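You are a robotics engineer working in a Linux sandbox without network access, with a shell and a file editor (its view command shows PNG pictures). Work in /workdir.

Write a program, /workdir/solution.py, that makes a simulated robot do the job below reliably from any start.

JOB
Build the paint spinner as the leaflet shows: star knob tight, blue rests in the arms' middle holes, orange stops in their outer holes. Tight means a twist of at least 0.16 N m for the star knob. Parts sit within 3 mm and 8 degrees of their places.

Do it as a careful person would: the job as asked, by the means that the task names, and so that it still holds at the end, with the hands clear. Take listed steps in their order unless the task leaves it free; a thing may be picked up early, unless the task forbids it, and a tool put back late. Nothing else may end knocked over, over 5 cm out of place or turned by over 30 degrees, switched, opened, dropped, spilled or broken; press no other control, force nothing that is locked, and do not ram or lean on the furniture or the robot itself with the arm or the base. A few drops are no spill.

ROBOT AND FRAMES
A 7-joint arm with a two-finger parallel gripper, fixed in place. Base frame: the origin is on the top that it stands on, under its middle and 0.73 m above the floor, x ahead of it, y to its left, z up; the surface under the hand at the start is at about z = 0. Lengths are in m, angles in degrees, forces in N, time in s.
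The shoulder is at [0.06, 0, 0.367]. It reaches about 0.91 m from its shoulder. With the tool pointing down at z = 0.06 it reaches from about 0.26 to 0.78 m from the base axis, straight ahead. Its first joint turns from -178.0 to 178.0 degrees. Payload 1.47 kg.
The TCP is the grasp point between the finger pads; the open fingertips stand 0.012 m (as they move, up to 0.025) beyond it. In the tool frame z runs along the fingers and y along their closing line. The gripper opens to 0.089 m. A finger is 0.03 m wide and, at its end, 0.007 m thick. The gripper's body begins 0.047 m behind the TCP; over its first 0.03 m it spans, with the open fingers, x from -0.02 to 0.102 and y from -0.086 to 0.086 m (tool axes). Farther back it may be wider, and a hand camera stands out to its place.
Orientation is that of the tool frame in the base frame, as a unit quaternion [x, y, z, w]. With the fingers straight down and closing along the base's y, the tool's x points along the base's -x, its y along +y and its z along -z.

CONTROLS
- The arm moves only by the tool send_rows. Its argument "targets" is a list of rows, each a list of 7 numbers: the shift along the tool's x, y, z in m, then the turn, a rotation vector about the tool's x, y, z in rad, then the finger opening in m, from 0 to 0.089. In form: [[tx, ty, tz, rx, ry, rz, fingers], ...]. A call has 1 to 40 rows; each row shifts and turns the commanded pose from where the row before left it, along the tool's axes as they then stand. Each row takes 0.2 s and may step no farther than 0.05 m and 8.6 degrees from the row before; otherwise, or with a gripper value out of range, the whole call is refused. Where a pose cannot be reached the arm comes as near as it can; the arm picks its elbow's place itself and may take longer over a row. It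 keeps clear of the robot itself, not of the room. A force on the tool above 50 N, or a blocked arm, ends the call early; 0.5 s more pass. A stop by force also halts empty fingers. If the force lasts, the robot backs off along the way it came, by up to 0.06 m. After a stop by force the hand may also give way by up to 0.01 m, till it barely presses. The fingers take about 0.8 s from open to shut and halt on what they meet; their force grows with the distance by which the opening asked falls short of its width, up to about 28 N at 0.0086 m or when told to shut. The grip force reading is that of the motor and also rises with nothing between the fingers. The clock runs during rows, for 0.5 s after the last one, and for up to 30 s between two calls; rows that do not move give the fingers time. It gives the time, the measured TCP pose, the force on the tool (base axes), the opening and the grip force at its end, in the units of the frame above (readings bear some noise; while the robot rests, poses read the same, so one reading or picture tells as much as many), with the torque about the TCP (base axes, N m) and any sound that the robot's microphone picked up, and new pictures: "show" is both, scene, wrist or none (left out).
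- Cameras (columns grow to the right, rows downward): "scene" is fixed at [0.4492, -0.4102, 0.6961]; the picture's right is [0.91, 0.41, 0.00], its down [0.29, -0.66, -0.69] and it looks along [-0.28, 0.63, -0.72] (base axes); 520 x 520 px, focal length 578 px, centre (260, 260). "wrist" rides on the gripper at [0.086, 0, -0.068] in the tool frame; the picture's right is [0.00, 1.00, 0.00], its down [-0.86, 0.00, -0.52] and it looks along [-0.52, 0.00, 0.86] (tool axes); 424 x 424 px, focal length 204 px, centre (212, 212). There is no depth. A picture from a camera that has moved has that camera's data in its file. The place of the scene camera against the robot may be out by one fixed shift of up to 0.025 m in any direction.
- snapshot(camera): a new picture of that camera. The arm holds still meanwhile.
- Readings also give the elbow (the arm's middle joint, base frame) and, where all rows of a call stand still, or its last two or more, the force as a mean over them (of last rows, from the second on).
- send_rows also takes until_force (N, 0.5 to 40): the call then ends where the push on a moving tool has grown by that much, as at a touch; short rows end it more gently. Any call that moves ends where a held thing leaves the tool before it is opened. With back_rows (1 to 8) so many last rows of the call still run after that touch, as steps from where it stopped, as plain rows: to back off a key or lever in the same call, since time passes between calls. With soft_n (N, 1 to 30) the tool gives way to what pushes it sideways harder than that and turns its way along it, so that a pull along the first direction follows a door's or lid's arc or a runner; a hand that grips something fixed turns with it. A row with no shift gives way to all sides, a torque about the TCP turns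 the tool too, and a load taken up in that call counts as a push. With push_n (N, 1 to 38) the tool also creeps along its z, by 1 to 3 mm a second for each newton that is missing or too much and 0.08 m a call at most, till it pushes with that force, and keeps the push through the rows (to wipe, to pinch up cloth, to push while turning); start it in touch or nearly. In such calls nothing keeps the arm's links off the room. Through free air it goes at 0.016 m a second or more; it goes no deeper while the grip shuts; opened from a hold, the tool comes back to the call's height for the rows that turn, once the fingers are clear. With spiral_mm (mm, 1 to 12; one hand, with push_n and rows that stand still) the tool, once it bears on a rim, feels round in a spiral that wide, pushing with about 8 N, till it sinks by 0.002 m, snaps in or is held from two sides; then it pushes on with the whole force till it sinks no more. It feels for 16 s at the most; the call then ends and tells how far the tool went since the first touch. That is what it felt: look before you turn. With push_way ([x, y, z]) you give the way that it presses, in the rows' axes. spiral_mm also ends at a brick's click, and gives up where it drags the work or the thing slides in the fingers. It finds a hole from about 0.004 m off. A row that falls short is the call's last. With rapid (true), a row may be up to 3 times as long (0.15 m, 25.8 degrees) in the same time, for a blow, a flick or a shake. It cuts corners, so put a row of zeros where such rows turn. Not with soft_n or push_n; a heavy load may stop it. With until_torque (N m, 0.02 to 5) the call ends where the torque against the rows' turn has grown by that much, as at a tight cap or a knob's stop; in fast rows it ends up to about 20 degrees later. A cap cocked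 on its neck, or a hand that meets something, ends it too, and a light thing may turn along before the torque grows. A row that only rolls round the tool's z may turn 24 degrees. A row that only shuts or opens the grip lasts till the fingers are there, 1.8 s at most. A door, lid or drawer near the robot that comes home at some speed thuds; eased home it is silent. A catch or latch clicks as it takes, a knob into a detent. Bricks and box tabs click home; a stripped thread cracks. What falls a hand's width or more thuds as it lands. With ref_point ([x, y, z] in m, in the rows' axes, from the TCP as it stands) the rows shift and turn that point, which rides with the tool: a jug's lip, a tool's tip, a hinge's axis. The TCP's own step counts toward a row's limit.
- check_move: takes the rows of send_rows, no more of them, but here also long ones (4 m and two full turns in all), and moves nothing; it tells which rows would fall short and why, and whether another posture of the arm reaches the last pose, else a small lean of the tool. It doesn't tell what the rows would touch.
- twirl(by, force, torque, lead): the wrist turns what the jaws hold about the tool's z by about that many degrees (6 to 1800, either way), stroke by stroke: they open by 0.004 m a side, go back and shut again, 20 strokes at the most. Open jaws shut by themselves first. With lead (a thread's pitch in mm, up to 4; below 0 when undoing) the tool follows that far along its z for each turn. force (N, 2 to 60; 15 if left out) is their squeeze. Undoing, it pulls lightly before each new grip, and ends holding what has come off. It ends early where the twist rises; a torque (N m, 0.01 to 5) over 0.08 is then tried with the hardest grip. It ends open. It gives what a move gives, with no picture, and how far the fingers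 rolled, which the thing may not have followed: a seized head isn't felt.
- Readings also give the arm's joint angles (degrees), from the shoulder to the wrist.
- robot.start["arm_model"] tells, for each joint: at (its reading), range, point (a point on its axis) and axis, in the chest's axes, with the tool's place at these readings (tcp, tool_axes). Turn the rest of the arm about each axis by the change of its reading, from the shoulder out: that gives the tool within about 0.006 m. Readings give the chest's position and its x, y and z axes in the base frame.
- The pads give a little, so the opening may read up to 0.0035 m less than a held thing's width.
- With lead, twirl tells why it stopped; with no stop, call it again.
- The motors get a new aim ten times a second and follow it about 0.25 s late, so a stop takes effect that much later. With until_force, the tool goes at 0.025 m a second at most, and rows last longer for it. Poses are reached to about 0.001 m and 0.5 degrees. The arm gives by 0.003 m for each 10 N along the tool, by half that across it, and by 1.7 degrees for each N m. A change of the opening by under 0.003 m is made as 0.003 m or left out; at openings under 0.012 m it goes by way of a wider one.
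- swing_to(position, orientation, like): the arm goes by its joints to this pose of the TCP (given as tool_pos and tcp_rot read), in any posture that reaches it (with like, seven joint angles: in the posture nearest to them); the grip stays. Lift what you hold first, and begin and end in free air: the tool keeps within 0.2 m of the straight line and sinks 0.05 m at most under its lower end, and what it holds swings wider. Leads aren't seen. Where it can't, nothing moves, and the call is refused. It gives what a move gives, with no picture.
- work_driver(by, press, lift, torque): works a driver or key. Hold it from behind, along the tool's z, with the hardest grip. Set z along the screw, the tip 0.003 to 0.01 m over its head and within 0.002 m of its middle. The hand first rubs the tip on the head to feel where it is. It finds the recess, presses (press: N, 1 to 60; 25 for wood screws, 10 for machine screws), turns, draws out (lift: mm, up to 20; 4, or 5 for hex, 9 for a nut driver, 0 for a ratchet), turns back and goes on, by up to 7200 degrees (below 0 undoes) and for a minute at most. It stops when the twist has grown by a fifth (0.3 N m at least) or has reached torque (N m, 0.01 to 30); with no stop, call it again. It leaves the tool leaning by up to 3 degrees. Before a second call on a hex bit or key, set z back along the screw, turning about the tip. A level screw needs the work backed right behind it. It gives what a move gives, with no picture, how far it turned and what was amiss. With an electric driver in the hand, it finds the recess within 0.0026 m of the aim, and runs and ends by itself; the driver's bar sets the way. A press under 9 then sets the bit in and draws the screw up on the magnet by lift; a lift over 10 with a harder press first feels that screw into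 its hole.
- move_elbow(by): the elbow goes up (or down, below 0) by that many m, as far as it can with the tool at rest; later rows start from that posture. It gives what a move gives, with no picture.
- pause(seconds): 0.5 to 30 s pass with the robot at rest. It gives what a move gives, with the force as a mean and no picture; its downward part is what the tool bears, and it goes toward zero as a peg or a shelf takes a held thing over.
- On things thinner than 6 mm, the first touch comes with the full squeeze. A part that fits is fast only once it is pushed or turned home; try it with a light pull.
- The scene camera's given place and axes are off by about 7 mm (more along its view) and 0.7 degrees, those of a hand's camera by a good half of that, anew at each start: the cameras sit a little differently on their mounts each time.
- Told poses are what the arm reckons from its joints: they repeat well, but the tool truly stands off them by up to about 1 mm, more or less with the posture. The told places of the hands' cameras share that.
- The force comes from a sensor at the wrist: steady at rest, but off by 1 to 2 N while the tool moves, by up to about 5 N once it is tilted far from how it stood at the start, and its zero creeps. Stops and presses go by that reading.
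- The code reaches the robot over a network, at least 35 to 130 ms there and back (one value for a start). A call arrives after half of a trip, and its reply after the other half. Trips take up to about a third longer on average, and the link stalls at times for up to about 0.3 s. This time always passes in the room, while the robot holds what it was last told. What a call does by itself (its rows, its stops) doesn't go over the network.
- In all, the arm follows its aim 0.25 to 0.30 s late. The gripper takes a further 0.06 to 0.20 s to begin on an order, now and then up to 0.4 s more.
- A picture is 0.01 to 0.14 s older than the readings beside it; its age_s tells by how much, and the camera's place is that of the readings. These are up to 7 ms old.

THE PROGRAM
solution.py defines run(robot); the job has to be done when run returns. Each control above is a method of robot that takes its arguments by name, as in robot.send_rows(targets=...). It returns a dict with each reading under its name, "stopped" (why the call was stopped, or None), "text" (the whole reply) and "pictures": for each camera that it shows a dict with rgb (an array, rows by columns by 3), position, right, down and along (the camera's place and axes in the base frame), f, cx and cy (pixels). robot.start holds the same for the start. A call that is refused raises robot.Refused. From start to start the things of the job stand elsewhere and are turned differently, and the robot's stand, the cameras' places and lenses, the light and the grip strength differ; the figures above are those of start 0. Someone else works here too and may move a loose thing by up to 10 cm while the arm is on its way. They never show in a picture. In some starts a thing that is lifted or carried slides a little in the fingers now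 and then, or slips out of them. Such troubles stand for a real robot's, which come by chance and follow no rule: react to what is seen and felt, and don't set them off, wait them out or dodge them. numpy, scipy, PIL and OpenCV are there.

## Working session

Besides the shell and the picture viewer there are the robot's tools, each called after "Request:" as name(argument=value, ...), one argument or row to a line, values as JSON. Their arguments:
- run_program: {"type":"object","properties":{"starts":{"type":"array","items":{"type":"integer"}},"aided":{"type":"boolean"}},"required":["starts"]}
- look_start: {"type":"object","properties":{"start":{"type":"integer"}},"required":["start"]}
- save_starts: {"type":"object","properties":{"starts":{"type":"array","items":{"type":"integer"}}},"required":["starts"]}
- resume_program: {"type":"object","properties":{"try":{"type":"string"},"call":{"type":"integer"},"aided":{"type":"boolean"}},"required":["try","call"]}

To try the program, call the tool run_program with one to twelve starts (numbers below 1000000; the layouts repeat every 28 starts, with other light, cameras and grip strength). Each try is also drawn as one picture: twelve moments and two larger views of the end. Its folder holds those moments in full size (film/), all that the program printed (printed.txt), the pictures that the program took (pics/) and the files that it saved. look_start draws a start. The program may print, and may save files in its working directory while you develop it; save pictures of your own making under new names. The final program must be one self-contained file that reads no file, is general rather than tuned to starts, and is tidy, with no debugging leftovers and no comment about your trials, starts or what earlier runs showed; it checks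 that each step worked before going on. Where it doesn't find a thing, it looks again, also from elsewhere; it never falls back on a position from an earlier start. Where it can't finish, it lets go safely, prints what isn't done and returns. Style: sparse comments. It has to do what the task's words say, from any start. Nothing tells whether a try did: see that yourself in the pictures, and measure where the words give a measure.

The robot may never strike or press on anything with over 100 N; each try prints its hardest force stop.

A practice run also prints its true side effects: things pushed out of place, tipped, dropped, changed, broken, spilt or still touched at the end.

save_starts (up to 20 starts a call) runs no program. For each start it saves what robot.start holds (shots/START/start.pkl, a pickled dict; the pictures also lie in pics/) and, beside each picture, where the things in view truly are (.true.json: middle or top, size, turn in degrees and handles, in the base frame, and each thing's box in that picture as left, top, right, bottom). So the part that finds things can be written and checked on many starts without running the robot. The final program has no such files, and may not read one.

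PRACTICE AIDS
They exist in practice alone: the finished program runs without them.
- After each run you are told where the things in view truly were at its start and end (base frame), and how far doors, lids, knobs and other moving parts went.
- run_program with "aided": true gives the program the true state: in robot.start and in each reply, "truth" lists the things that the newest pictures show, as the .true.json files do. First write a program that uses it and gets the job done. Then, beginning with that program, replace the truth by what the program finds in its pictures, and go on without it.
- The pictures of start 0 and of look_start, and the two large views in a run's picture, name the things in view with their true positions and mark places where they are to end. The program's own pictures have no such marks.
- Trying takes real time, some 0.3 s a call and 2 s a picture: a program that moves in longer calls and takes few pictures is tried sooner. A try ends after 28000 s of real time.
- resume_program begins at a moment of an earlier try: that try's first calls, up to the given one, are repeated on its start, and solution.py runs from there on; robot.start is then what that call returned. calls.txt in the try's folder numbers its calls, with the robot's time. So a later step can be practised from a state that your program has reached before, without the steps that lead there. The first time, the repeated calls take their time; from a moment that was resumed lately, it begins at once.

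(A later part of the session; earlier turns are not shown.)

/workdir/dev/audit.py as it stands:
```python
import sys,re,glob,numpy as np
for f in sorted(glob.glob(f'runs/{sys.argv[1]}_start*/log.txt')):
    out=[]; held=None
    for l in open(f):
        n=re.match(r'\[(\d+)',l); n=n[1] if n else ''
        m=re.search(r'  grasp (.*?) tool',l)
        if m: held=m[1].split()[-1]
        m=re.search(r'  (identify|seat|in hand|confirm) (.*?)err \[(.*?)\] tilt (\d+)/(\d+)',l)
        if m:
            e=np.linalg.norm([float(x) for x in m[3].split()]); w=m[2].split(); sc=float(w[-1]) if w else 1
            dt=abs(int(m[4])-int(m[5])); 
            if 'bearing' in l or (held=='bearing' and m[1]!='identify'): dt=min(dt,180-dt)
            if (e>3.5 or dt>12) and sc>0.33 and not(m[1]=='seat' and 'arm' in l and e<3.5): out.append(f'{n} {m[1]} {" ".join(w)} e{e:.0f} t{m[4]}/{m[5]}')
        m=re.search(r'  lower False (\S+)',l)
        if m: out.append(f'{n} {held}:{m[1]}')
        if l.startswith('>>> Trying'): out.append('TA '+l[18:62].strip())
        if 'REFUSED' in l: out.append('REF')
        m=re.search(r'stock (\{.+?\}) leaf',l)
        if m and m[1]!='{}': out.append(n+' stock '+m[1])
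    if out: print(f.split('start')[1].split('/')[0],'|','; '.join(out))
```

```bash
cd /workdir && ls && wc -l src/*.py && cat src/h_build.py
```

```text
dev
pics
runs
shots
solution.py
solution_039.py
src
src_023
src_027
src_033
src_038
src_039
start0
   151 src/a_geometry.py
   266 src/b_robot.py
   122 src/c_shapes.py
   190 src/d_match.py
   350 src/e_find.py
   263 src/f_bench.py
   179 src/g_holds.py
   668 src/h_build.py
  2189 total
# ---------------------------------------------------------------- building

ORDER = (BEARING, HUB, ARM, KNOB, REST, STOP)
PEG_HOLE = {REST: HOLES[1], STOP: HOLES[2]}
ARM_TOP, SEATED = 0.072, 0.0022


def entry_of(shape):
    """The height of a part's underside where it meets the stud or its hole."""
    return ARM_TOP if shape in PEG_HOLE else STUD_TOP


def holes_in(arm, shape):
    """The poses of a peg in the two holes that an arm has for it."""
    up = arm.T if arm.T[2, 2] > 0 else arm.T @ ARM_OVER
    return up @ SPINS[::12] @ pose((PEG_HOLE[shape], 0, ARM.height - PIN))


class Builder(Bench):
    def __init__(self, robot):
        super().__init__(robot)
        self.cross, self.width, self.retreat = 0.0, 0.0, None
        self.stocked = self.tight = False

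    def due(self):
        return next((shape for shape in ORDER if len(self.mounted(shape)) < STOCK[shape]), None)

    def notch_down(self):
        return bool(self.mounted(ARM))

    def seats(self, shape):
        """The poses in which the next part of a shape may be mounted, what it then rides on, and a cost for each."""
        centre = self.foot.T[:3, 3] + Z * SEAT[shape]
        if shape in PEG_HOLE:
            poses, bases = [], []
            for arm in self.mounted(ARM):
                for T in holes_in(arm, shape):
                    hole = T[:3, 3] + PIN * T[:3, 2]
                    if all(norm((peg.middle - hole)[:2]) > 0.012 for peg in self.mounted(shape)):
                        poses += list(pose((*hole[:2], centre[2]), Z * bearing_of(T[:3, 0])) @ SPINS[::2])
                        bases += [arm] * len(SPINS[::2])
            return np.array(poses), bases, np.resize(np.abs(SPINS[::2, 1, 0]), len(poses))
        if shape is ARM:
            hub, first = self.mounted(HUB)[0], self.mounted(ARM)
            poses = pose(centre, Z * bearing_of((first or [hub])[0].T[:3, 0])) @ SPINS[::6]
            poses = poses[1::2] @ ARM_OVER if first else poses
            return poses, [hub] * len(poses), np.zeros(len(poses))
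        poses = pose(centre, Z * self.cross) @ SPINS[::6 if shape is HUB else 1]
        return poses, [self.foot] * len(poses), np.zeros(len(poses))

    def seat_access(self, thing, grips, least=0.0012):
        shape = thing.shape
        places, _, costs = self.seats(shape)
        slack = 0.002 if shape in PEG_HOLE else 0
        rise = entry_of(shape) + 0.025 - SEAT[shape] - slack
        access = Access(WIDTH[shape], shifted(places, Z * slack), grips, self.room(thing), rise, costs, least)
        access.cost += 10 * ramp(-access.tools[..., 2, 0], 0.5, 0.9)
        if shape is KNOB:
            access.cost[:, (grips[:, 2, 2] > -np.cos(rad(5))) | (np.abs(grips[:, 0, 3]) > 0.0035)] = np.inf
        return access

    def on_spinner(self, thing):
        points, solids = carry(thing.T, thing.shape.points), solids_of(self.mounted(), thing) + self.foot.solids[2:]
        return any(solid.distance(points).min() < 0.004 for solid in solids)

    def pick_access(self, thing, grips, width=None, rise=0.02):
        if self.on_spinner(thing):
            rise = max(rise, entry_of(thing.shape) + 0.012 - thing.middle[2] + thing.shape.middle[2])
        places, costs = alike(thing.shape, thing.T), 0
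        if thing.shape is ARM:  # the closing fingers roll it into line
            rolls = np.repeat(rad([0, 8, -8, 16, -16]), 2)
            places = np.tile(places, (5, 1, 1)) @ pose(ARM.middle, np.outer(rolls, X)) @ pose(-ARM.middle)
            costs = 5 * np.abs(rolls)
        solids = [solid for solid in self.room(thing) if not (thing.cornered and solid in self.cloths)]
        access = Access(width or WIDTH[thing.shape], places, grips, solids, rise, costs)
        access.cost += np.random.default_rng(thing.tries).uniform(0, 3 * max(0, thing.tries - 1), access.cost.shape)
        return access

    def free_spots(self, thing):
        """A few roomy, level places among the things that stand on the table, or on the parts board."""
        long, boards = thing.shape is ARM, self.all(PARTS_BOARD)
        along, steps = np.linspace(-0.105, 0.105, 8) if long else [0], np.arange(-40, 41) * 0.016
        x, y, yaw = grid(steps, steps, rad(np.arange(0, 180, 15) if long else [0]))
        centre = (boards or [self.foot])[0].T
        frame = pose(centre[:3, 3] * (1, 1, 0), Z * bearing_of(centre[:3, 0]))
        spots = frame @ pose(np.c_[x, y, 0 * x], np.outer(yaw, Z))
        ground = [carry(t.T, t.shape.points) for t in self.things if t.shape in GROUNDED]
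        ground += [[solid.T[:3, 3]] for solid in STAND[1:2] + self.leaflet[:1]]
        for side in ConvexHull(np.concatenate(ground)[:, :2]).equations:
            outmost = spots[:, :2, 3] @ side[:2] + np.abs(spots[:, :2, 0] @ side[:2]) * along[-1]
            spots = spots[outmost + side[2] < -0.025]
        lines, solids = carry(spots, np.outer(along, X)), STAND + self.room(thing, *boards)
        gaps = np.min([solid.distance(lines + Z * z).min(1) for solid in solids for z in (0.01, 0.06)], 0)
        for board in solids_of(boards):
            beyond = (np.abs(board.local(lines)) - board.half)[..., :2].max(-1)
            on_it = beyond.max(1) < 0
            spots[on_it, 2, 3] = PARTS_BOARD.height
            gaps = np.minimum(gaps, np.where(on_it, 0.025 - beyond.max(1), beyond.min(1)))
        merit = np.minimum(gaps, 0.09) - 0.25 * np.abs(norm(spots[:, :3, 3] - SHOULDER) - 0.45) - (gaps < 0.033)
        chosen = []
        while len(chosen) < (12 if long else 3) and merit.max(initial=-1) > -0.5:
            chosen.append(spots[merit.argmax()])
            merit[norm(lines - lines[merit.argmax()]).max(1) < (0.035 if long else 0.09)] = -1
        return chosen

    def resting_places(self, thing):
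        """Groups of alike poses in which a thing may be put down, and a cost for each group."""
        shape = thing.shape
        ways = [(np.eye(4), 3 * (shape in PEG_HOLE))]
        if shape is ARM:  # held across its thickness, it is let go leaning and falls flat
            ways = [(spin(X, rad(side + lean)), 4 * (bool(side) != self.notch_down()))
                    for side in (0, 180) for lean in (0, 55, -55)]
        elif shape is not BEARING:
            tilts = (75, 100) if shape is KNOB else (90,)
            ways += [(turn @ spin(Y, rad(tilt)), 0) for turn in SPINS[::3] for tilt in tilts]
        if thing is self.held and shape is not ARM:  # failing all else, with the tool straight down
            ways += [(turn @ spin(X, np.pi) @ pose(turn=turn_of(self.grip)), 15) for turn in SPINS[::3]]
        groups = []
        for spot, (way, cost) in itertools.product(self.free_spots(thing), ways):
            T = way @ pose(-shape.middle)
            poses = alike(shape, spot @ shifted(T, -Z * carry(T, shape.points)[:, 2].min()))
            groups.append((poses[::1 if shape in (HUB, ARM) else 2 if way[2, 2] > 0.5 else 12], cost))
        return groups

    def rest_access(self, thing, groups, grips, least=0.0012):
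        if not groups:
            raise Trouble(f"no room to put the {thing.shape.name} down")
        places, costs = zip(*[(T, cost) for poses, cost in groups for T in poses])
        width = self.width if self.held else WIDTH[thing.shape]
        return Access(width, shifted(np.array(places), Z * 0.002), grips, self.room(thing), 0.025, costs, least)

    def approach(self, access, choose):
        """Travels to the start of the cheapest way in that the arm can follow; returns its (place, grip)."""
        for _ in range(8):
            grip = choose()
            if grip is None:
                break
            i = access.best(grip)
            if not self.held:
                self.arm.fingers(access.opening[i])
            if self.arm.travel(access.q[i]) and self.arm.can_follow([access.above(i), access.tools[i]]):
                return i
            access.cost[norm(access.q - access.q[i]) < 0.15] = np.inf
        return None

    def leave(self, rise):
        self.retreat, (lifted, away) = None, way_out(self.arm.T, rise)
        self.arm.go(lifted, 0.008)
        if self.held and self.held.shape is ARM and (shift := self.way_aside()).any():
            self.arm.go(shifted(lifted, shift), 0.008)
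            away = shifted(away, shift)
        self.arm.go(away)

    def way_aside(self):
        """The shortest level shift that takes the load out from under whatever overhangs it."""
        far, way = np.c_[[0, 0], grid((0.025, 0.05, 0.08, 0.12), rad(np.arange(0, 360, 30)))]
        shifts = far[:, None] * heading(way)
        path = np.r_[np.linspace(0 * shifts, shifts, 6), np.linspace(shifts, shifts + 0.1 * Z, 8)]
        spheres = np.r_[finger_balls(self.width), hand_balls(self.width), self.arm.load]
        gaps = clearance(carry_balls(pose(path.reshape(-1, 3)) @ self.arm.T, spheres), STAND + self.room(), 0.005)
        return shifts[np.argmax(gaps.reshape(len(path), -1).min(0) - 0.03 * far)]

    def grasp(self, thing, access, choose):
        """Closes the fingers on a thing; returns the chosen (place, grip)."""
        i = self.approach(access, choose)
        if i is None:
            raise Trouble(f"no way to take the {thing.shape.name}")
        before = thing.T
        self.confirm(thing)
        change = thing.T @ inverse(before)
        tool = change @ access.tools[i]
        self.retreat = way_out(tool, access.rise)[0]
        if self.arm.feel(self.retreat, 0.005, 8) or self.arm.feel(shifted(tool, Z * 0.004), 0.004, 6):
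            raise Trouble(f"the fingers met something on their way to the {thing.shape.name}")
        self.arm.settle(shifted(tool, Z * 0.004), 0.0006)
        if self.arm.feel(tool, 0.002, 5):
            self.arm.line(shifted(self.arm.T, Z * 0.001))
        self.arm.fingers(0)
        if not min(access.width, WIDTH.get(thing.shape, 1)) - 0.0045 < self.arm.opening < access.width + 0.0045:
            self.arm.fingers(access.opening[i])
            raise Trouble(f"the fingers missed the {thing.shape.name}")
        drift = (inverse(self.arm.T) @ tool)[:3, 3] * (1, 0, 1)
        self.grip = pose(drift) @ inverse(access.tools[i]) @ access.places[i[0]]
        return i

    def pick(self, thing, access, choose):
        _, grip = self.grasp(thing, access, choose)
        if thing.shape is KNOB and norm(thing.T[:3, 3] - self.foot.T[:3, 3] - Z * (SEAT[KNOB] + 0.005)) < 0.008:
            self.unscrew()
        self.held, self.width, self.arm.load = thing, self.arm.opening, carry_balls(self.grip, thing.shape.balls)
        thing.cornered = 0
        self.leave(access.rise)
        return grip

    def release(self, rise):
        thing, self.held = self.held, None
        thing.T, self.arm.load = self.arm.T @ self.grip, self.arm.load[:0]
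        self.arm.fingers(max(self.arm.order, self.arm.opening + 0.008, WIDTH[thing.shape] + 0.008))
        self.leave(rise)

    def holding(self):
        """Whether the thing that was picked is still between the fingers; if not, it is looked for anew."""
        if self.held and self.arm.opening < 0.4 * self.width:
            self.held, self.arm.load, self.stocked = None, self.arm.load[:0], False
        return bool(self.held)

    def measure_grip(self, view):
        """Fits the held thing's pose in the hand, allowing for its having slid or swung."""
        if not self.holding():
            raise Moved("the part slipped out of the fingers")
        shape, blockers, tool = self.held.shape, self.blockers(self.held), view.tool
        pad = pose(Z * (fingertip(self.arm.opening) - 0.006))
        turns = rad([0, 15, 30, 45] if shape is KNOB else [0])
        pitches = rad([0, -8, 8, -18, 18, -32, 32])
        x, z, pitch, turn = grid((0, -0.005, 0.005), (0, -0.004, 0.004, 0.009), pitches, turns)
        slipped = tool @ pad @ pose(np.c_[x, 0 * x, z], np.outer(pitch, Y)) @ inverse(pad) @ self.grip @ spin(Z, turn)
        belief = stiffness((0.0015, 0.0008, 0.0012), (0.004, 0.04, 0.004) if shape is ARM else (0.03, 0.04, 0.04), tool)
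        poses = refine(shape, slipped, [view], blockers, belief, (5, 4, 3, 2, 2))
        scores = judge(shape, poses, [view], blockers)[0]
        best = np.argmax(scores - 0.08 * np.any([x, z, pitch], 0))
        if scores[best] > 0.18:
            self.grip, self.held.T = inverse(tool) @ poses[best] @ spin(Z, -turn[best]), poses[best]
            self.arm.load = carry_balls(self.grip, shape.balls)

    def put_down(self, groups):
        """Sets the held thing down; where it meets something too high up, another place is tried."""
        access = self.rest_access(self.held, groups, self.grip[None], -0.001)
        for tries_left in (2, 1, 0):
            i = self.approach(access, lambda: cheapest(0, access))
            if i is None:
                raise Trouble(f"no way to put the {self.held.shape.name} down")
            tool, self.retreat = access.tools[i], access.above(i)
            if not self.arm.feel(self.retreat, 0.005, 4) and not self.arm.feel(shifted(tool, Z * 0.005), 0.003, 3):
                self.arm.feel(shifted(tool, -Z * 0.006), 0.001, 2)
            access.cost[norm(access.tools[..., :3, 3] - tool[:3, 3]) < 0.03] = np.inf
            if self.arm.miss(tool) < 0.02 or not tries_left or cheapest(0, access) is None:
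                break
            self.back_off()
        self.release(access.rise)

    def regrasp(self, thing, grips, costs, pick, seat):
        """Puts a thing down in the pose from which the fewest and easiest grips lead to its seat."""
        groups = self.resting_places(thing)
        rest = self.rest_access(thing, groups, grips)
        for end in (pick, seat, rest):
            end.check(np.flatnonzero(~end.checked))
        ends = np.cumsum([len(poses) for poses, _ in groups])
        there = np.array([cost.min(0) for cost in np.split(rest.cost, ends[:-1])])
        onward = (there + costs + seat.cost.min(0)).min(1)
        for _ in range(2):
            onward = np.minimum(onward, 5 + (there + costs + (there + onward[:, None]).min(0)).min(1))
        options = there + onward[:, None]
        grip = self.pick(thing, pick, lambda: cheapest(costs + options.min(0), pick))
        self.measure_grip(self.view())
        self.put_down([(poses, cost) for (poses, _), cost in zip(groups, options[:, grip]) if np.isfinite(cost)])

    def bring_out(self, thing, groups):
        """Takes a thing by any grip that has room, and puts it down in one of the groups of poses."""
        ways = [(costs, self.pick_access(thing, grips, width, rise)) for rise in (0.02, LOW_RISE)
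                for grips, costs, width in spare_holds(thing.shape, alike(thing.shape, thing.T)[0]) if len(grips)]
        ways = [way for way in ways if cheapest(*way) is not None]
< truncated lines 286-403 >
...hole's wall goes on; one that stands on the rim gets no deeper, or presses."""
        free = self.arm.reply["contact_force"][2]
        for _ in range(4):
            before = self.height_over(seat)
            self.arm.feel(shifted(tool, -Z * 0.001), 0.0015, 2.5)
            if not 0.0032 < self.height_over(seat) < before - 0.0008 or self.arm.reply["contact_force"][2] > free + 2:
                break
        return self.height_over(seat) <= 0.0032

    def tighten(self):
        for _ in range(6):
            stopped = self.arm.twirl(720, torque=0.25)
            if stopped and "no room" not in stopped:
                return "rose to the torque" in stopped
        return False

    def unscrew(self):
        self.tight = False
        for _ in range(6):
            if "come off" in self.arm.twirl(-720, force=28):
                return self.arm.fingers(0)
        raise Trouble("the star knob does not come off")

    def find_on_seat(self, thing, seat, views, turns=(0,)):
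        """Measures how high a part sits over its seat; None if it is not there at all."""
        shape, blockers = thing.shape, self.blockers(thing)
        rises = np.arange(0, entry_of(shape) - SEAT[shape] + 0.003, 0.0045 if shape is ARM else 0.003)
        rise, turn = grid(rises, rad(range(0, 60, 12) if shape is KNOB else turns))
        starts = nudged(shape, seat, np.outer(rise, np.eye(6)[2]) + np.outer(turn, np.eye(6)[5]))
        belief = stiffness((0.0008, 0.0008, 0.0015), (0.02, 0.02, 0.1))
        poses = refine(shape, starts, views, blockers, belief, (4, 3, 2, 2))
        scores, merits = judge(shape, poses, views, blockers)
        best = np.argmax(np.where(merits > merits.max() - 40, scores - 0.05 * (rise > 0), -1))
        if scores[best] > 0.28:
            thing.T = poses[best]
            return thing.T[2, 3] - seat[2, 3]
        return None

    def seat_of(self, thing, base):
        """Where a part that was let go over its base belongs, as the base now stands."""
        shape = thing.shape
        if shape in PEG_HOLE:
            return min(holes_in(base, shape), key=lambda T: norm(T[:3, 3] - thing.middle))
        T = levelled(shape, thing.T)
        return shifted(T, self.foot.T[:3, 3] + Z * SEAT[shape] + shape.middle - carry(T, shape.middle[None])[0])

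    def sits(self, thing, base, views):
        height = self.find_on_seat(thing, self.seat_of(thing, base), views)
        return height is not None and abs(height) < SEATED

    def mount_part(self, thing):
        shape = thing.shape
        self.fetch(thing)
        for along, across in ((0, 0), (0, 0), (1, 0), (-1, 0), (0, 1), (0, -1)):
            i = self.hover()
            seats, bases, _ = self.seats(shape)
            side = unit(self.arm.T[:3, 1] * (1, 1, 0))
            if self.lower(seats[i], 0.0018 * (along * np.cross(side, Z) + across * side)):
                break
            self.back_off()
        else:
            raise Trouble(f"the {shape.name} does not go in")
        if shape is KNOB:
            self.tight = self.tighten()
        self.release(entry_of(shape) + 0.02 - SEAT[shape])
        if shape is KNOB and not self.tight:
            raise Moved("the star knob does not come tight")
        views = [self.view()] if shape in PEG_HOLE else []
        if not (views and self.follow_spinner(views, 0.0015) and self.sits(thing, bases[i], views)):
            if not self.sits(thing, bases[i], self.measure_spinner(thing)):
                raise Moved(f"the {shape.name} does not sit in its place")
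        thing.base = bases[i]

    def spinner_gaps(self, frames):
        """The room that the finished spinner, and the hand over it, would have in each pose."""
        spoke = np.r_[balls((0.03, 0, 0.066), (0.112, 0, 0.066), 0.017, 5),
                      [[0.11, 0, 0.105, 0.02], [0.1, 0, 0.15, 0.03]]]
        ring = carry_balls(SPINS[::2], np.array([[0.09, 0, 0.19, 0.03]])).reshape(-1, 4)
        outline = np.r_[carry_balls(SPINS[::6], spoke).reshape(-1, 4), ring]
        return clearance(carry_balls(frames, outline), STAND + self.leaflet + self.cloths, 0.04)

    def sites(self, part):
        """Shifts of the foot, each with its best turn of the cross, best first."""
        here, rotor = self.foot.T[:3, 3] * (1, 1, 0), self.mounted(ARM) or self.mounted(HUB)
        lengths = np.r_[np.arange(0.016, 0.05, 0.0075), np.arange(0.06, 0.17, 0.015)]
        far, way = np.c_[[0, 0], grid(lengths, rad(np.arange(0, 360, 15)))]
        shifts = far[:, None] * heading(way)
        loose = [thing for thing in self.things if thing is not self.foot and not thing.base]
        path = np.array([balls(here + Z * 0.005, here + shift + Z * 0.005, FOOT.radius, 6) for shift in shifts])
        obstacles = solids_of(loose) + self.cloths + self.leaflet + STAND[1:2]
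        gaps = np.array([clearance(path, [solid]) for solid in obstacles])
        squeeze = (np.minimum(0.008, gaps[:, :1]) - gaps).max(0)
        effort = 4 + 20 * far + 300 * np.maximum(squeeze, 0) + 6 * (norm(here + shifts - self.foot.home[:3, 3]) > 0.048)
        effort = np.where(squeeze > 0.006, np.inf, effort * (far > 0))

        turns = np.outer((1, -1), rad(np.arange(0, 46, 5)))
        yaws = turns + (bearing_of(rotor[0].T[:3, 0]) if rotor else 0)
        frames = pose((here + shifts)[:, None, None], yaws[..., None] * Z)
        gaps = self.spinner_gaps(frames.reshape(-1, 4, 4)).reshape(frames.shape[:3])
        cost = 40 * ramp(gaps, 0.004, -0.02) + 9 * ramp(gaps, 0.018, 0.002) ** 2 + ramp(gaps, 0.04, 0)
        cost += effort[:, None, None] + 3 * bool(rotor) * (turns != 0)
        if self.mounted(ARM):
            cost[np.minimum.accumulate(gaps, -1) < np.minimum(gaps[..., :1], 0) - 0.002] = np.inf
        tips = carry(frames, HOLES[2] * SPINS[::6, :3, 0])
        reach = norm(tips - SHOULDER)
        cost += 8 * ramp(reach.min(-1), 0.24, 0.1) ** 2 + 10 * ramp(reach.max(-1), 0.68, 0.78)
        for thing in loose:
            if thing.sure and thing.shape in (KNOB, REST, STOP):
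                cost += 4 * ramp(norm((tips - thing.middle)[..., :2]).min(-1), 0.07, 0.02) ** 2
        rides = norm((part.middle - here)[:2]) < FOOT.radius
        on_cross = carry(inverse(frames[:1] if rides else frames), part.middle[None])[..., 0, :2]
        aside, along = np.abs(on_cross).min(-1), np.abs(on_cross).max(-1)
        cost += 50 * part.cornered * ramp(np.hypot(aside, np.maximum(along - ARM_REACH, 0)), 0.11, 0)
        options = [(row.min(), shift, turns.flat[row.argmin()]) for shift, row in zip(shifts, cost)]
        options.append((cost[0, 0, 0], shifts[0], 0))
        return [option[1:] for option in sorted(options, key=lambda option: option[0])]

    def make_room(self, part):
        """Slides the foot and turns the rotor if the arms, or the hand at a part, would lack room."""
        self.foot.tries += 1
        for attempt in range(5 * bool(self.foot.tries % 3)):
            for shift, turn in self.sites(part):
                if not shift.any() and not (turn and self.mounted(HUB)):
                    self.cross, self.foot.tries = turn, 0
                    return
                if not attempt or (self.slide_foot(shift) if shift.any() else self.turn_rotor(turn)):
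                    break
            self.measure_spinner()

    def take_hold(self, thing, width, grips, costs, riders, change, rise):
        """Grasps a piece of the spinner, if a grip has room both before and after a change of its pose."""
        solids = self.room(self.foot, *self.mounted())
        ends = [Access(width, (T @ thing.T)[None], grips, solids + [solid.moved(T) for solid in riders], rise)
                for T in (np.eye(4), change)]
        return cheapest(costs, *ends) is not None and bool(self.grasp(thing, ends[0], lambda: cheapest(costs, *ends)))

    def slide_foot(self, shift):
        """Drags the foot by its spindle; tells whether there was a grip for that."""
        foot = self.foot
        top = max([0.04] + [SEAT[thing.shape] + thing.shape.height for thing in self.mounted(BEARING, HUB, ARM)])
        width, band = 0.012 if top < 0.06 else 0.009, (top, STUD_TOP)
        if self.mounted(KNOB):
            width, band = WIDTH[KNOB], (0.086, 0.095)
        azimuths = bearing_of(shift) + rad([45, 90, 135, -45, -90, -135])
        grips, costs = round_holds(width, band, (band[0] + 0.008, band[1] - 0.005), azimuths)
        costs, grips = costs + 3 * np.abs(grips[:, 0, :3] @ unit(shift)), grips @ pose(-foot.T[:3, 3]) @ foot.T
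        riders, rise = solids_of(self.mounted(), *self.mounted(KNOB)) + foot.solids[:2], STUD_TOP + 0.02 - band[0]
        if not self.take_hold(foot, width, grips, costs, riders, pose(shift), rise):
            return False
        start = self.arm.T
        bearing_weight = {"push_n": 13, "push_way": start[2, :3].tolist()}
        self.arm.send([[0, 0, 0, 0, 0, 0, 0]] * 4, **bearing_weight)
        self.arm.feel(shifted(self.arm.T, shift), 0.002, 35, **bearing_weight)
        self.arm.fingers(width + 0.018)
        self.move(foot, shifted(foot.T, (self.arm.T - start)[:3, 3] * (1, 1, 0)))
        self.leave(rise)
        return True

    def turn_rotor(self, angle):
        """Turns the rotor by an arm or by the hub; tells whether there was a grip for that."""
        hub, centre = self.mounted(HUB)[0], self.foot.T[:3, 3]
        arc = pose(centre, np.outer(np.linspace(0, angle, 9)[1:], Z)) @ pose(-centre)
        for thing in (self.mounted(ARM) or [hub])[::-1]:
            grips, costs = holds_on(thing.shape)
            grips = np.concatenate([grips @ turn for turn in alike(thing.shape, np.eye(4))])
            riders = solids_of([self.foot, *self.mounted()], thing)
            if self.take_hold(thing, WIDTH[thing.shape], grips, np.resize(costs, len(grips)), riders, arc[-1], 0.05):
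                start = self.arm.T
                self.arm.send(self.arm.rows_through(arc @ start), until_force=12)
                self.arm.fingers(WIDTH[thing.shape] + 0.008)
                self.move(hub, pose(centre, Z * turn_of(self.arm.T @ inverse(start))[2]) @ pose(-centre) @ hub.T)
                self.leave(0.05)
                return True
        return False

    def back_off(self):
        """Leaves a tight place the way that the hand came."""
        if self.retreat is not None:
            self.leave(max(0, self.retreat[2, 3] - self.arm.T[2, 3]))

    def recover(self):
        """Ends with the hand empty and in free air."""
        self.back_off()
        self.arm.note(self.robot.pause(seconds=1))
        if self.holding():
            self.put_down(self.resting_places(self.held))

    def next_part(self, shape):
        loose = [thing for thing in self.all(shape) if not thing.base]
        if not loose:
            raise Moved(f"no loose {shape.name} is to be seen")

        def rank(thing):
            wrong_way = shape is ARM and (thing.T[2, 2] < 0) != self.notch_down()
            return (thing.tries + 2.5 * wrong_way + 0.5 * (not thing.sure) - 6 * self.on_spinner(thing),
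                    round(thing.T[2, 2], 1), -norm(thing.middle - self.foot.middle))

        return min(loose, key=rank)

    def inspect(self):
        """Looks the spinner over from all sides to see what is on it."""
        views = self.measure_spinner()
        views += self.look_round(self.foot, 2, 0.24, views)
        self.follow_spinner(views, 0.0015)
        if self.mounted(KNOB):
            self.count_pegs(views)
        else:
            self.check_spindle(views)

    def count_pegs(self, views):
        for shape, arm in itertools.product(PEG_HOLE, self.mounted(ARM)):
            for T in holes_in(arm, shape):
                peg = Thing(shape, T)
                there = [thing for thing in self.all(shape) if norm(thing.middle - peg.middle) < 0.012]
                self.things = [thing for thing in self.things if thing not in there]
                if self.sits(peg, arm, views):
                    peg.base, there = arm, [peg]
                elif self.bears_out(peg, T, views, 0.25) is not None:
                    there = [thing for thing in there if not thing.base]
                self.things += there

    def check_spindle(self, views):
        """Sees whether the part that is due has got onto the spindle, and whether it sits."""
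        shape = self.due()
        seats, bases, _ = self.seats(shape)
        part = Thing(shape, seats[0])
        self.things = [thing for thing in self.things
                       if thing.base or thing.shape is not shape or norm((thing.middle - part.middle)[:2]) > 0.012]
        turns = {HUB: range(0, 90, 15), ARM: range(-60, 61, 6) if self.mounted(ARM) else range(0, 180, 6)}
        height = self.find_on_seat(part, part.T, views, turns.get(shape, [0]))
        if height is not None:
            part.base = bases[0] if abs(height) < SEATED and (shape is not KNOB or self.tight) else None
            self.things.append(part)

    def take_stock(self):
        """Looks the table over, and finds all that is not where it was known to be."""
        if not self.surveys:
            self.arm.line(shifted(self.arm.T, Z * max(0, 0.37 - self.arm.T[2, 3])))
        views = self.survey()
        if self.calibrated:
            self.forget_moved(views)
            self.inspect()
        else:
            self.learn_room(views)
        self.find_things(STOCK, views)
        self.stocked = True

    def step(self):
        """Does the next thing that is due; tells whether the job is done."""
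        if not self.stocked:
            self.take_stock()
        shape = self.due()
        if shape is None:
            self.inspect()
            return self.due() is None
        thing = self.next_part(shape)
        if thing.cornered or not (shape is KNOB or self.on_spinner(thing)):
            self.make_room(thing)
        thing.tries += 1
        self.mount_part(thing)
        return False

    def build(self):
        troubles = 0
        while troubles < 30:
            try:
                if self.held or self.retreat is not None:
                    self.recover()
                if self.step():
                    break
            except (Trouble, self.robot.Refused) as trouble:
                print(f"Trying again: {trouble}")
                self.stocked &= not isinstance(trouble, Moved)
                troubles += 1
        self.finish()

    def finish(self):
        try:
            self.recover()
        except (Trouble, self.robot.Refused):
            self.arm.feel(shifted(self.arm.T, -Z * self.arm.T[2, 3]), 0.003, 3)
            self.arm.fingers(self.arm.opening + 0.01)
        self.arm.line(shifted(self.arm.T, Z * max(0, 0.25 - self.arm.T[2, 3])))
        missing = [f"{STOCK[shape] - len(self.mounted(shape))} {shape.name}" for shape in ORDER
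                   if len(self.mounted(shape)) < STOCK[shape]]
        print(f"Not mounted: {', '.join(missing)}." if missing else "The paint spinner is built.")


def run(robot):
    Builder(robot).build()
```

```bash
cd /workdir && sed -n 283,412p src/h_build.py
```

```text
                stand.cost[i] = np.inf
            return None

        grips, costs = end_holds()
        pick, stand = self.pick_access(thing, grips), Access(WIDTH[ARM], places, grips, room, 0.03, steep=-0.4)
        if choose(grips, costs, stand, pick) is None:
            groups = self.resting_places(thing)
            for poses, _ in groups:
                same_face = poses[0, 2, 2] * thing.T[2, 2] > 0.7
                if same_face and choose(grips, costs, stand, Access(WIDTH[ARM], poses, grips, room, 0.02)) is not None:
                    return self.bring_out(thing, [(other, 10 * (other is not poses)) for other, _ in groups])
            raise Trouble("no room to turn the arm over")
        self.pick(thing, pick, lambda: choose(grips, costs, stand, pick))
        stand = Access(WIDTH[ARM], places, self.grip[None], room, 0.03, steep=-0.4)
        i = self.approach(stand, lambda: choose([self.grip], 0, stand))
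        if i is None or not self.arm.feel(shifted(stand.tools[i], -Z * 0.015), 0.002, 2):
            raise Trouble("no way to stand the arm on its end")
        self.arm.send(self.arm.rows_through(laying_down(self.arm.T, self.grip, spots[i[0]])), until_force=15)
        laid = spots[i[0]] @ pose((-END_GRIP, 0, ARM.middle[2])) @ turned
        stray = (held_end(self.arm.T @ self.grip) - spots[i[0], :3, 3]) * (1, 1, 0)
        self.grip = inverse(self.arm.T) @ shifted(laid, stray)
        self.release(0.025)

    def fetch(self, thing):
        """Picks a part up with a grip in which it can be mounted."""
        grips, costs = holds_on(thing.shape)
        for attempt in range(5):
            self.locate(thing)
            pick, seat = self.pick_access(thing, grips), self.seat_access(thing, grips)
            if cheapest(costs, pick) is None:
                self.bring_out(thing, self.resting_places(thing))
            elif thing.shape is ARM and (thing.T[2, 2] < 0) != self.notch_down():
                self.turn_over(thing)
            elif cheapest(costs, pick, seat) is None or not (attempt or thing.tries % 4):
                self.regrasp(thing, grips, costs, pick, seat)
            else:
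                self.pick(thing, pick, lambda: cheapest(costs, pick, seat))
                if thing.shape is not ARM or self.arm.opening < WIDTH[ARM] + 0.001:
                    return
                self.put_down(self.resting_places(thing))  # it is caught by its edges
        raise Trouble(f"no grip serves to mount the {thing.shape.name}")

    def hover(self):
        """Brings the held part over a seat and measures both; returns the seat's number."""
        for _ in range(4):
            access = self.seat_access(self.held, self.grip[None], -0.0005)
            i = self.approach(access, lambda: cheapest(0, access))
            if i is None:
                break
            self.retreat = None
            if not self.arm.feel(access.above(i), 0.005, 5):
                view = self.view()
                self.measure_grip(view)
                if self.follow_spinner([view], 0.0015):
                    tool = self.seats(self.held.shape)[0][i[0]] @ inverse(self.grip)
                    if self.arm.miss(shifted(tool, Z * access.rise)) < 0.009:
                        return i[0]
                    continue
            self.arm.go(shifted(self.arm.T, Z * 0.04))
            self.measure_spinner()
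        raise Trouble(f"no way to bring the {self.held.shape.name} to its seat")

    def height_over(self, seat):
        return (self.arm.T @ self.grip)[2, 3] - seat[2, 3]

    def lower(self, seat, offset):
        """Lowers the held part onto a seat; tells whether it got there."""
        shape, arm = self.held.shape, self.arm
        tool, entry = shifted(seat, offset) @ inverse(self.grip), entry_of(shape) - SEAT[shape]
        self.retreat = shifted(tool, Z * (entry + 0.025))
        above = shifted(tool, Z * (entry + (0.007 if shape in PEG_HOLE else 0.004)))
        if arm.feel(above, 0.004, 4):
            return False
        arm.settle(above, 0.0003)
        if shape is KNOB:
            if arm.feel(tool, 0.001, 3) and entry - 0.003 < self.height_over(seat) < entry + 0.002:
                arm.send([[0, 0, 0, 0, 0, 0, arm.order]] * 5, push_n=8, spiral_mm=2, push_way=(-arm.T[2, :3]).tolist())
            return 0.003 < self.height_over(seat) < entry - 0.003
        if shape in PEG_HOLE:
            return self.sink_peg(seat, tool)
        touched = arm.feel(shifted(tool, Z * (entry - 0.016)), 0.0015, 3)
        if touched and self.height_over(seat) > entry - 0.005:
            return False
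        for turn in rad([0, 0, 2, -4, 6, -8, 10, -12]):
            if touched:
                arm.robot.pause(seconds=0.5)
                give = np.clip(np.array(arm.reply["contact_force"]) * (1, 1, 0) * 2e-4, -0.001, 0.001)
                about = pose(seat[:3, 3], Z * turn * (shape is ARM)) @ pose(-seat[:3, 3])
                arm.line(shifted(about @ arm.T, give + Z * 0.002))
            touched = arm.feel(shifted(arm.T, -Z * max(0, self.height_over(seat) - 0.004)), 0.003, 4) \
                or arm.feel(shifted(arm.T, -Z * (self.height_over(seat) + 0.001)), 0.0015, 3)
            if self.height_over(seat) < 0.003:
                return True
        return False

    def sink_peg(self, seat, tool):
        """A pin that only brushes its hole's wall goes on; one that stands on the rim gets no deeper, or presses."""
        free = self.arm.reply["contact_force"][2]
        for _ in range(4):
            before = self.height_over(seat)
            self.arm.feel(shifted(tool, -Z * 0.001), 0.0015, 2.5)
            if not 0.0032 < self.height_over(seat) < before - 0.0008 or self.arm.reply["contact_force"][2] > free + 2:
                break
        return self.height_over(seat) <= 0.0032

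    def tighten(self):
        for _ in range(6):
            stopped = self.arm.twirl(720, torque=0.25)
            if stopped and "no room" not in stopped:
                return "rose to the torque" in stopped
        return False

    def unscrew(self):
        self.tight = False
        for _ in range(6):
            if "come off" in self.arm.twirl(-720, force=28):
                return self.arm.fingers(0)
        raise Trouble("the star knob does not come off")

    def find_on_seat(self, thing, seat, views, turns=(0,)):
        """Measures how high a part sits over its seat; None if it is not there at all."""
        shape, blockers = thing.shape, self.blockers(thing)
        rises = np.arange(0, entry_of(shape) - SEAT[shape] + 0.003, 0.0045 if shape is ARM else 0.003)
        rise, turn = grid(rises, rad(range(0, 60, 12) if shape is KNOB else turns))
        starts = nudged(shape, seat, np.outer(rise, np.eye(6)[2]) + np.outer(turn, np.eye(6)[5]))
        belief = stiffness((0.0008, 0.0008, 0.0015), (0.02, 0.02, 0.1))
        poses = refine(shape, starts, views, blockers, belief, (4, 3, 2, 2))
        scores, merits = judge(shape, poses, views, blockers)
        best = np.argmax(np.where(merits > merits.max() - 40, scores - 0.05 * (rise > 0), -1))
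        if scores[best] > 0.28:
```

```bash
cd /workdir && python3 dev/audit.py 043 | head -120; cat dev/hook.py | head -150; ls dev
```

```text
87 | 28 identify arm 3 0.53 e4 t0/0; 32 identify foot 2 0.41 e4 t0/0; REF; 430 stop:6.6; 444 stop:6.1; 457 stop:5.2; 466 stop:6.9; 479 stop:6.5; 492 stop:6.7; TA the orange stop does not go in
89 | TA the arm stopped on its way: the held thing l; TA the arm stopped on its way: stopped in row 1; TA the arm stopped on its way: the held thing l; TA no way to take the orange stop; REF; TA the arm stopped on its way: stopped in row 1
90 | TA the arm stopped on its way: stopped in row 3
91 | 22 identify arm 3 0.45 e5 t180/180; 137 hub:35.1
92 | REF
94 | 22 identify arm 3 0.46 e4 t180/180; REF
95 | REF; REF
96 | 297 rest:7.4; 484 stop:5.8; 497 stop:5.4
97 | REF; REF; REF; 486 stop:5.5; 500 stop:5.1
98 | REF


# ================================================================ development only
import pickle, time, copy, os
np.set_printoptions(precision=1, suppress=True, linewidth=200)
KIND={'spinner foot':FOOT,'thrust bearing':BEARING,'spinner hub':HUB,'spinner arm':ARM,'star knob':KNOB,'blue canvas rest':REST,'orange canvas stop':STOP,'spinner parts board':PARTS_BOARD,'peg board':PEG_BOARD}
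SHAPES={s.name:s for s in KIND.values()}
Shape.__reduce__=lambda s:(SHAPES.get,(s.name,))
_print=print; LOG=None
def note(*a): QUIET or _print(*a,file=LOG,flush=True)
QUIET=False
def print(*a,**k):
    _print(*a,flush=True)
    if LOG: note('>>>',*a)
class Proxy:
    def __init__(s,robot):
        s.r=robot; s.start=robot.start; s.Refused=robot.Refused; s.n=0; s.log=[]; s.truth=robot.start.get('truth') or []; s.t=0
    def __getattr__(s,name):
        f=getattr(s.r,name)
        def call(**k):
            s.n+=1
            try: r=f(**k)
            except s.Refused as e:
                note('   REFUSED',s.n,name,str(e)[:150]); s.log.append((name,k,str(e))); raise
            if name=='snapshot': s.truth=r.get('truth') or []
            s.t=r.get('time_s',s.t)
            keep=dict(r)
            if r.get('pictures'): keep['pictures']={c:{**p,'rgb':cv2.imencode('.png',p['rgb'])[1]} for c,p in r['pictures'].items()}
            s.log.append((name,k,keep))
            if r.get('stopped') and (VERBOSE or 'changed by as much' not in r['stopped']): note('   stop',s.n,name,r['stopped'][:50],r.get('contact_force'),r.get('tool_pos'))
            if name=='twirl': note('   twirl',r['tool_pos'],r['width'],r['text'].split('chest axes')[1].split('\n',1)[-1].replace('\n','; ')[:200])
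            return r
        return call
VERBOSE=False
def tilt_of(T): return np.arccos(np.clip(T[..., 2, 2], -1, 1))
def err(b,th,T=None):
    T=th.T if T is None else T
    m=carry(T,th.shape.middle[None])[0]
    c=[t for t in b.robot.truth if KIND.get(t['name']) is th.shape]
    if not c: return f'at {m*1000} tilt {np.degrees(tilt_of(T)):.0f}'
    t=min(c,key=lambda t:norm(np.array(t['centre'])-m))
    out=f"err {(m-t['centre'])*1000} tilt {np.degrees(tilt_of(T)):.0f}/{t['tilt']}"
    if th.shape in (ARM,HUB): out+=f" yaw {wrap(np.degrees(bearing_of(T[:3,0]))-t['yaw'],360/th.shape.turns):.1f}"
    return out+f" true {np.array(t['centre'])*1000}"
def say(b,*a): note(f'[{b.robot.n} {b.robot.t:.0f}s]',*a)
def after(cls,name,tell):
    f=getattr(cls,name)
    def g(self,*a,**k):
        r=f(self,*a,**k); tell(self,r,*a,**k); return r
    setattr(cls,name,g)
def hold_text(b):
    T=b.arm.T; g=b.grip
    return f"tool az {np.degrees(bearing_of(T[:3,0])):.0f} lean {np.degrees(np.arcsin(T[2,0])):.0f} side {np.degrees(np.arcsin(T[2,1])):.0f} grip {g[:3,3]*1000} pitch {np.degrees(np.arctan2(g[0,2],-g[2,2])):.1f} w {b.arm.opening}"
after(Builder,'take_stock',lambda b,r:say(b,'stock',{s.name[:6]:len(b.all(s)) for s in STOCK if len(b.all(s))!=STOCK[s]},'leaflet',len(b.leaflet),'cloths',len(b.cloths)))
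after(Bench,'learn_camera',lambda b,r,*a:say(b,'camera',(inverse(CAMERA)@b.mount)[:3,3]*1000,np.degrees(turn_of(inverse(CAMERA)@b.mount))))
after(Bench,'identify',lambda b,r,th,v:say(b,' identify',th.shape.name,len(v),f'{r[1]:.2f}',err(b,th,r[0])))
after(Bench,'confirm',lambda b,r,th:say(b,' confirm',err(b,th)))
after(Bench,'follow_spinner',lambda b,r,v,s:say(b,' spinner',len(v),r,'|'.join(err(b,t).split(' true')[0] for t in [b.foot]+(b.mounted(ARM) or b.mounted(HUB)))))
after(Builder,'grasp',lambda b,r,th,*a:say(b,' grasp',th.shape.name,hold_text(b)))
after(Builder,'measure_grip',lambda b,r,v:say(b,' in hand',f'{agreement(b.held.shape,b.held.T,[v],b.blockers(b.held)):.2f}',err(b,b.held).split(' true')[0],hold_text(b)))
after(Builder,'lower',lambda b,r,seat,off:say(b,' lower',r,f'{b.height_over(seat)*1000:.1f}',b.arm.reply['contact_force'],off*1000))
after(Builder,'find_on_seat',lambda b,r,th,seat,v,*a:(r is not None or th in b.things) and say(b,' seat',th.shape.name,None if r is None else round(r*1000,1),f'{agreement(th.shape,th.T,v,b.blockers(th)):.2f}',err(b,th)))
after(Builder,'slide_foot',lambda b,r,s:r and say(b,' slid',s*1000,round(np.degrees(b.cross)),err(b,b.foot)))
after(Builder,'turn_rotor',lambda b,r,a:r and say(b,' turned rotor',round(np.degrees(a)),b.arm.reply['contact_force'],err(b,b.mounted(HUB)[0])))
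after(Builder,'bring_out',lambda b,r,th,g:say(b,' brought out',th.shape.name))
after(Builder,'inspect',lambda b,r:say(b,'inspected',len(b.mounted(REST)),len(b.mounted(STOP))))
after(Builder,'put_down',lambda b,r,*a:say(b,' put down',hold_text(b)))
after(Builder,'turn_over',lambda b,r,th:say(b,' turned over',b.arm.reply['contact_force'],hold_text(b)))
after(Builder,'mount_part',lambda b,r,th:say(b,'MOUNTED',th.shape.name))
STATE=('mount','balance','things','leaflet','cloths','held','grip','surveys','cross','calibrated','stocked','tight')
STATES={}
_step=Builder.step
def step(b):
    STATES[b.robot.n]=pickle.dumps({k:(None if getattr(b,k) is UNSEEN else [(t.shape.name,t.T,b.things.index(t.base) if t.base else None,t.home,t.tries,t.sure) for t in b.things] if k=='things' else [(s.T,s.half,s.round) for s in getattr(b,k)] if k in('leaflet','cloths') else getattr(b,k)) for k in STATE if k!='held'})
    if b.robot.n>STOP_AT: raise KeyboardInterrupt
    return _step(b)
Builder.step=step
def restore(b,blob):
    d=pickle.loads(blob); b.calibrated=d.get('surveyed',False)
    for k,v in d.items():
        if k=='things':
            b.things=[Thing(SHAPES[n],T) for n,T,*_ in v]
            for t,(n,T,base,home,tries,*sure) in zip(b.things,v): t.base,t.home,t.tries,t.sure=None if base is None else b.things[base],home,tries,(sure or [True])[0]
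        elif k in('leaflet','cloths'): setattr(b,k,UNSEEN if v is None else [Solid(*s) for s in v])
        else: setattr(b,k,v)
DROPS={}; RNG=np.random.default_rng(1)
_hover=Builder.hover
def drop(b):
    name=b.held.shape.name
    access=b.seat_access(b.held,b.grip[None],-0.0005)
    if cheapest(0,access) is not None:
        access.cost+=RNG.uniform(0,30,access.cost.shape)*(name in SCATTER)
        route=b.arm.route(access.q[access.best(0)],0.025) or b.arm.route(access.q[access.best(0)],0.012)
        if route:
            path=np.concatenate([np.linspace(p,q,int(5+100*norm(tool_pose(p[None])[0,:3,3]-tool_pose(q[None])[0,:3,3]))) for p,q in zip([b.arm.q]+route,route)]); k=int(RNG.uniform(DROP_FROM,1)*(len(path)-1))
            b.arm.travel(path[k]); rest=tool_pose(path[-1:])[0][:3,3]-b.arm.T[:3,3]
            goal=shifted(b.arm.T,unit(rest)*min(norm(rest),0.06))@pose(turn=RNG.normal(size=3)*(0.1,0.05,0.1))
            b.arm.order=min(OPEN,b.arm.opening+0.012); b.arm.line(goal,0.02); say(b,'DROPPED',name,b.arm.T[:3,3]*1000)
            b.arm.line(shifted(b.arm.T,Z*0.03)); b.arm.fingers(0)
            raise Trouble('test drop')
SCATTER=(); DROP_FROM=0.1
def hover(b):
    name=b.held.shape.name
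    if DROPS.get(name,0)>0 and RNG.random()<0.7+0.3*(STOCK[b.held.shape]==1):
        DROPS[name]-=1; drop(b)
    return _hover(b)
Builder.hover=hover
RESUME=TWEAK=None; STOP_AT=1000; SEED=0
def run(robot):
    global LOG; LOG=open('log.txt','w')
    p=Proxy(robot); global RNG; RNG=np.random.default_rng(int(robot.start['pictures']['wrist']['rgb'].sum()) if robot.start.get('pictures') else SEED)
    if RESUME:
        old=pickle.load(open(f'/workdir/runs/{RESUME[0]}/rec.pkl','rb'))
        last=[r for n,k,r in old['log'][:RESUME[1]] if isinstance(r,dict) and 'tool_pos' in r][-1]
        p.start={**last,'pictures':old['start']['pictures']}; p.n=RESUME[1]; p.log=old['log'][:p.n]
    b=Builder(p)
    if RESUME: restore(b,old['states'][RESUME[1]]); b.arm.order=b.arm.opening
    if TWEAK: TWEAK(b)
    try: b.build()
    except KeyboardInterrupt: pass
    finally:
        pickle.dump(dict(start=dict(p.start),log=p.log,states=STATES),open('rec.pkl','wb'))
        print('END calls',p.n,'pictures',sum(n=='snapshot' for n,_,_ in p.log))
_seen=set(); _say=print
def print(*a,**k):
    if a and a[0] in _seen: return note('>>>',*a)
    _seen.add(a[0] if a else 0); _say(*a)
audit.py
brief.sh
cal1.py
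collect.py
crop.py
e1.py
e2.py
e3.py
e4.py
ed.py
hook.py
leafcases.pkl
lg.sh
mk.sh
mont.py
mounts.pkl
mounts_c.pkl
p1.py
p2.py
p3.py
p4.py
rlib.py
room0.pkl
room11.pkl
room13.pkl
room14.pkl
room16.pkl
room17.pkl
room19.pkl
room2.pkl
room20.pkl
room22.pkl
room23.pkl
room27.pkl
room3.pkl
room9.pkl
scatter.py
shapefit.py
sheet.py
stock0.pkl
stock11.pkl
stock13.pkl
stock14.pkl
stock16.pkl
stock17.pkl
stock19.pkl
stock2.pkl
stock20.pkl
stock22.pkl
stock23.pkl
stock27.pkl
stock3.pkl
stock9.pkl
swings.pkl
swings2.pkl
t1.py
t10.py
t11.py
t12.py
t13.py
t14.py
t2.py
t20.py
t21.py
t22.py
t23.py
t24.py
t25.py
t26.py
t27.py
t28.py
t29.py
t3.py
t30.py
t31.py
t32.py
t33.py
t34.py
t35.py
t36.py
t37.py
t38.py
t39.py
t4.py
t40.py
t41.py
t42.py
t43.py
t44.py
t45.py
t46.py
t47.py
t48.py
t49.py
t5.py
t50.py
t51.py
t52.py
t53.py
t54.py
t55.py
t56.py
t57.py
t58.py
t59.py
t6.py
t60.py
t61.py
t62.py
t63.py
t64.py
t65.py
t66.py
t67.py
t68.py
t69.py
t7.py
t70.py
t71.py
t72.py
t8.py
t9.py
tweak_knob.py
verdict.py
vlib.py
xlib.py
```

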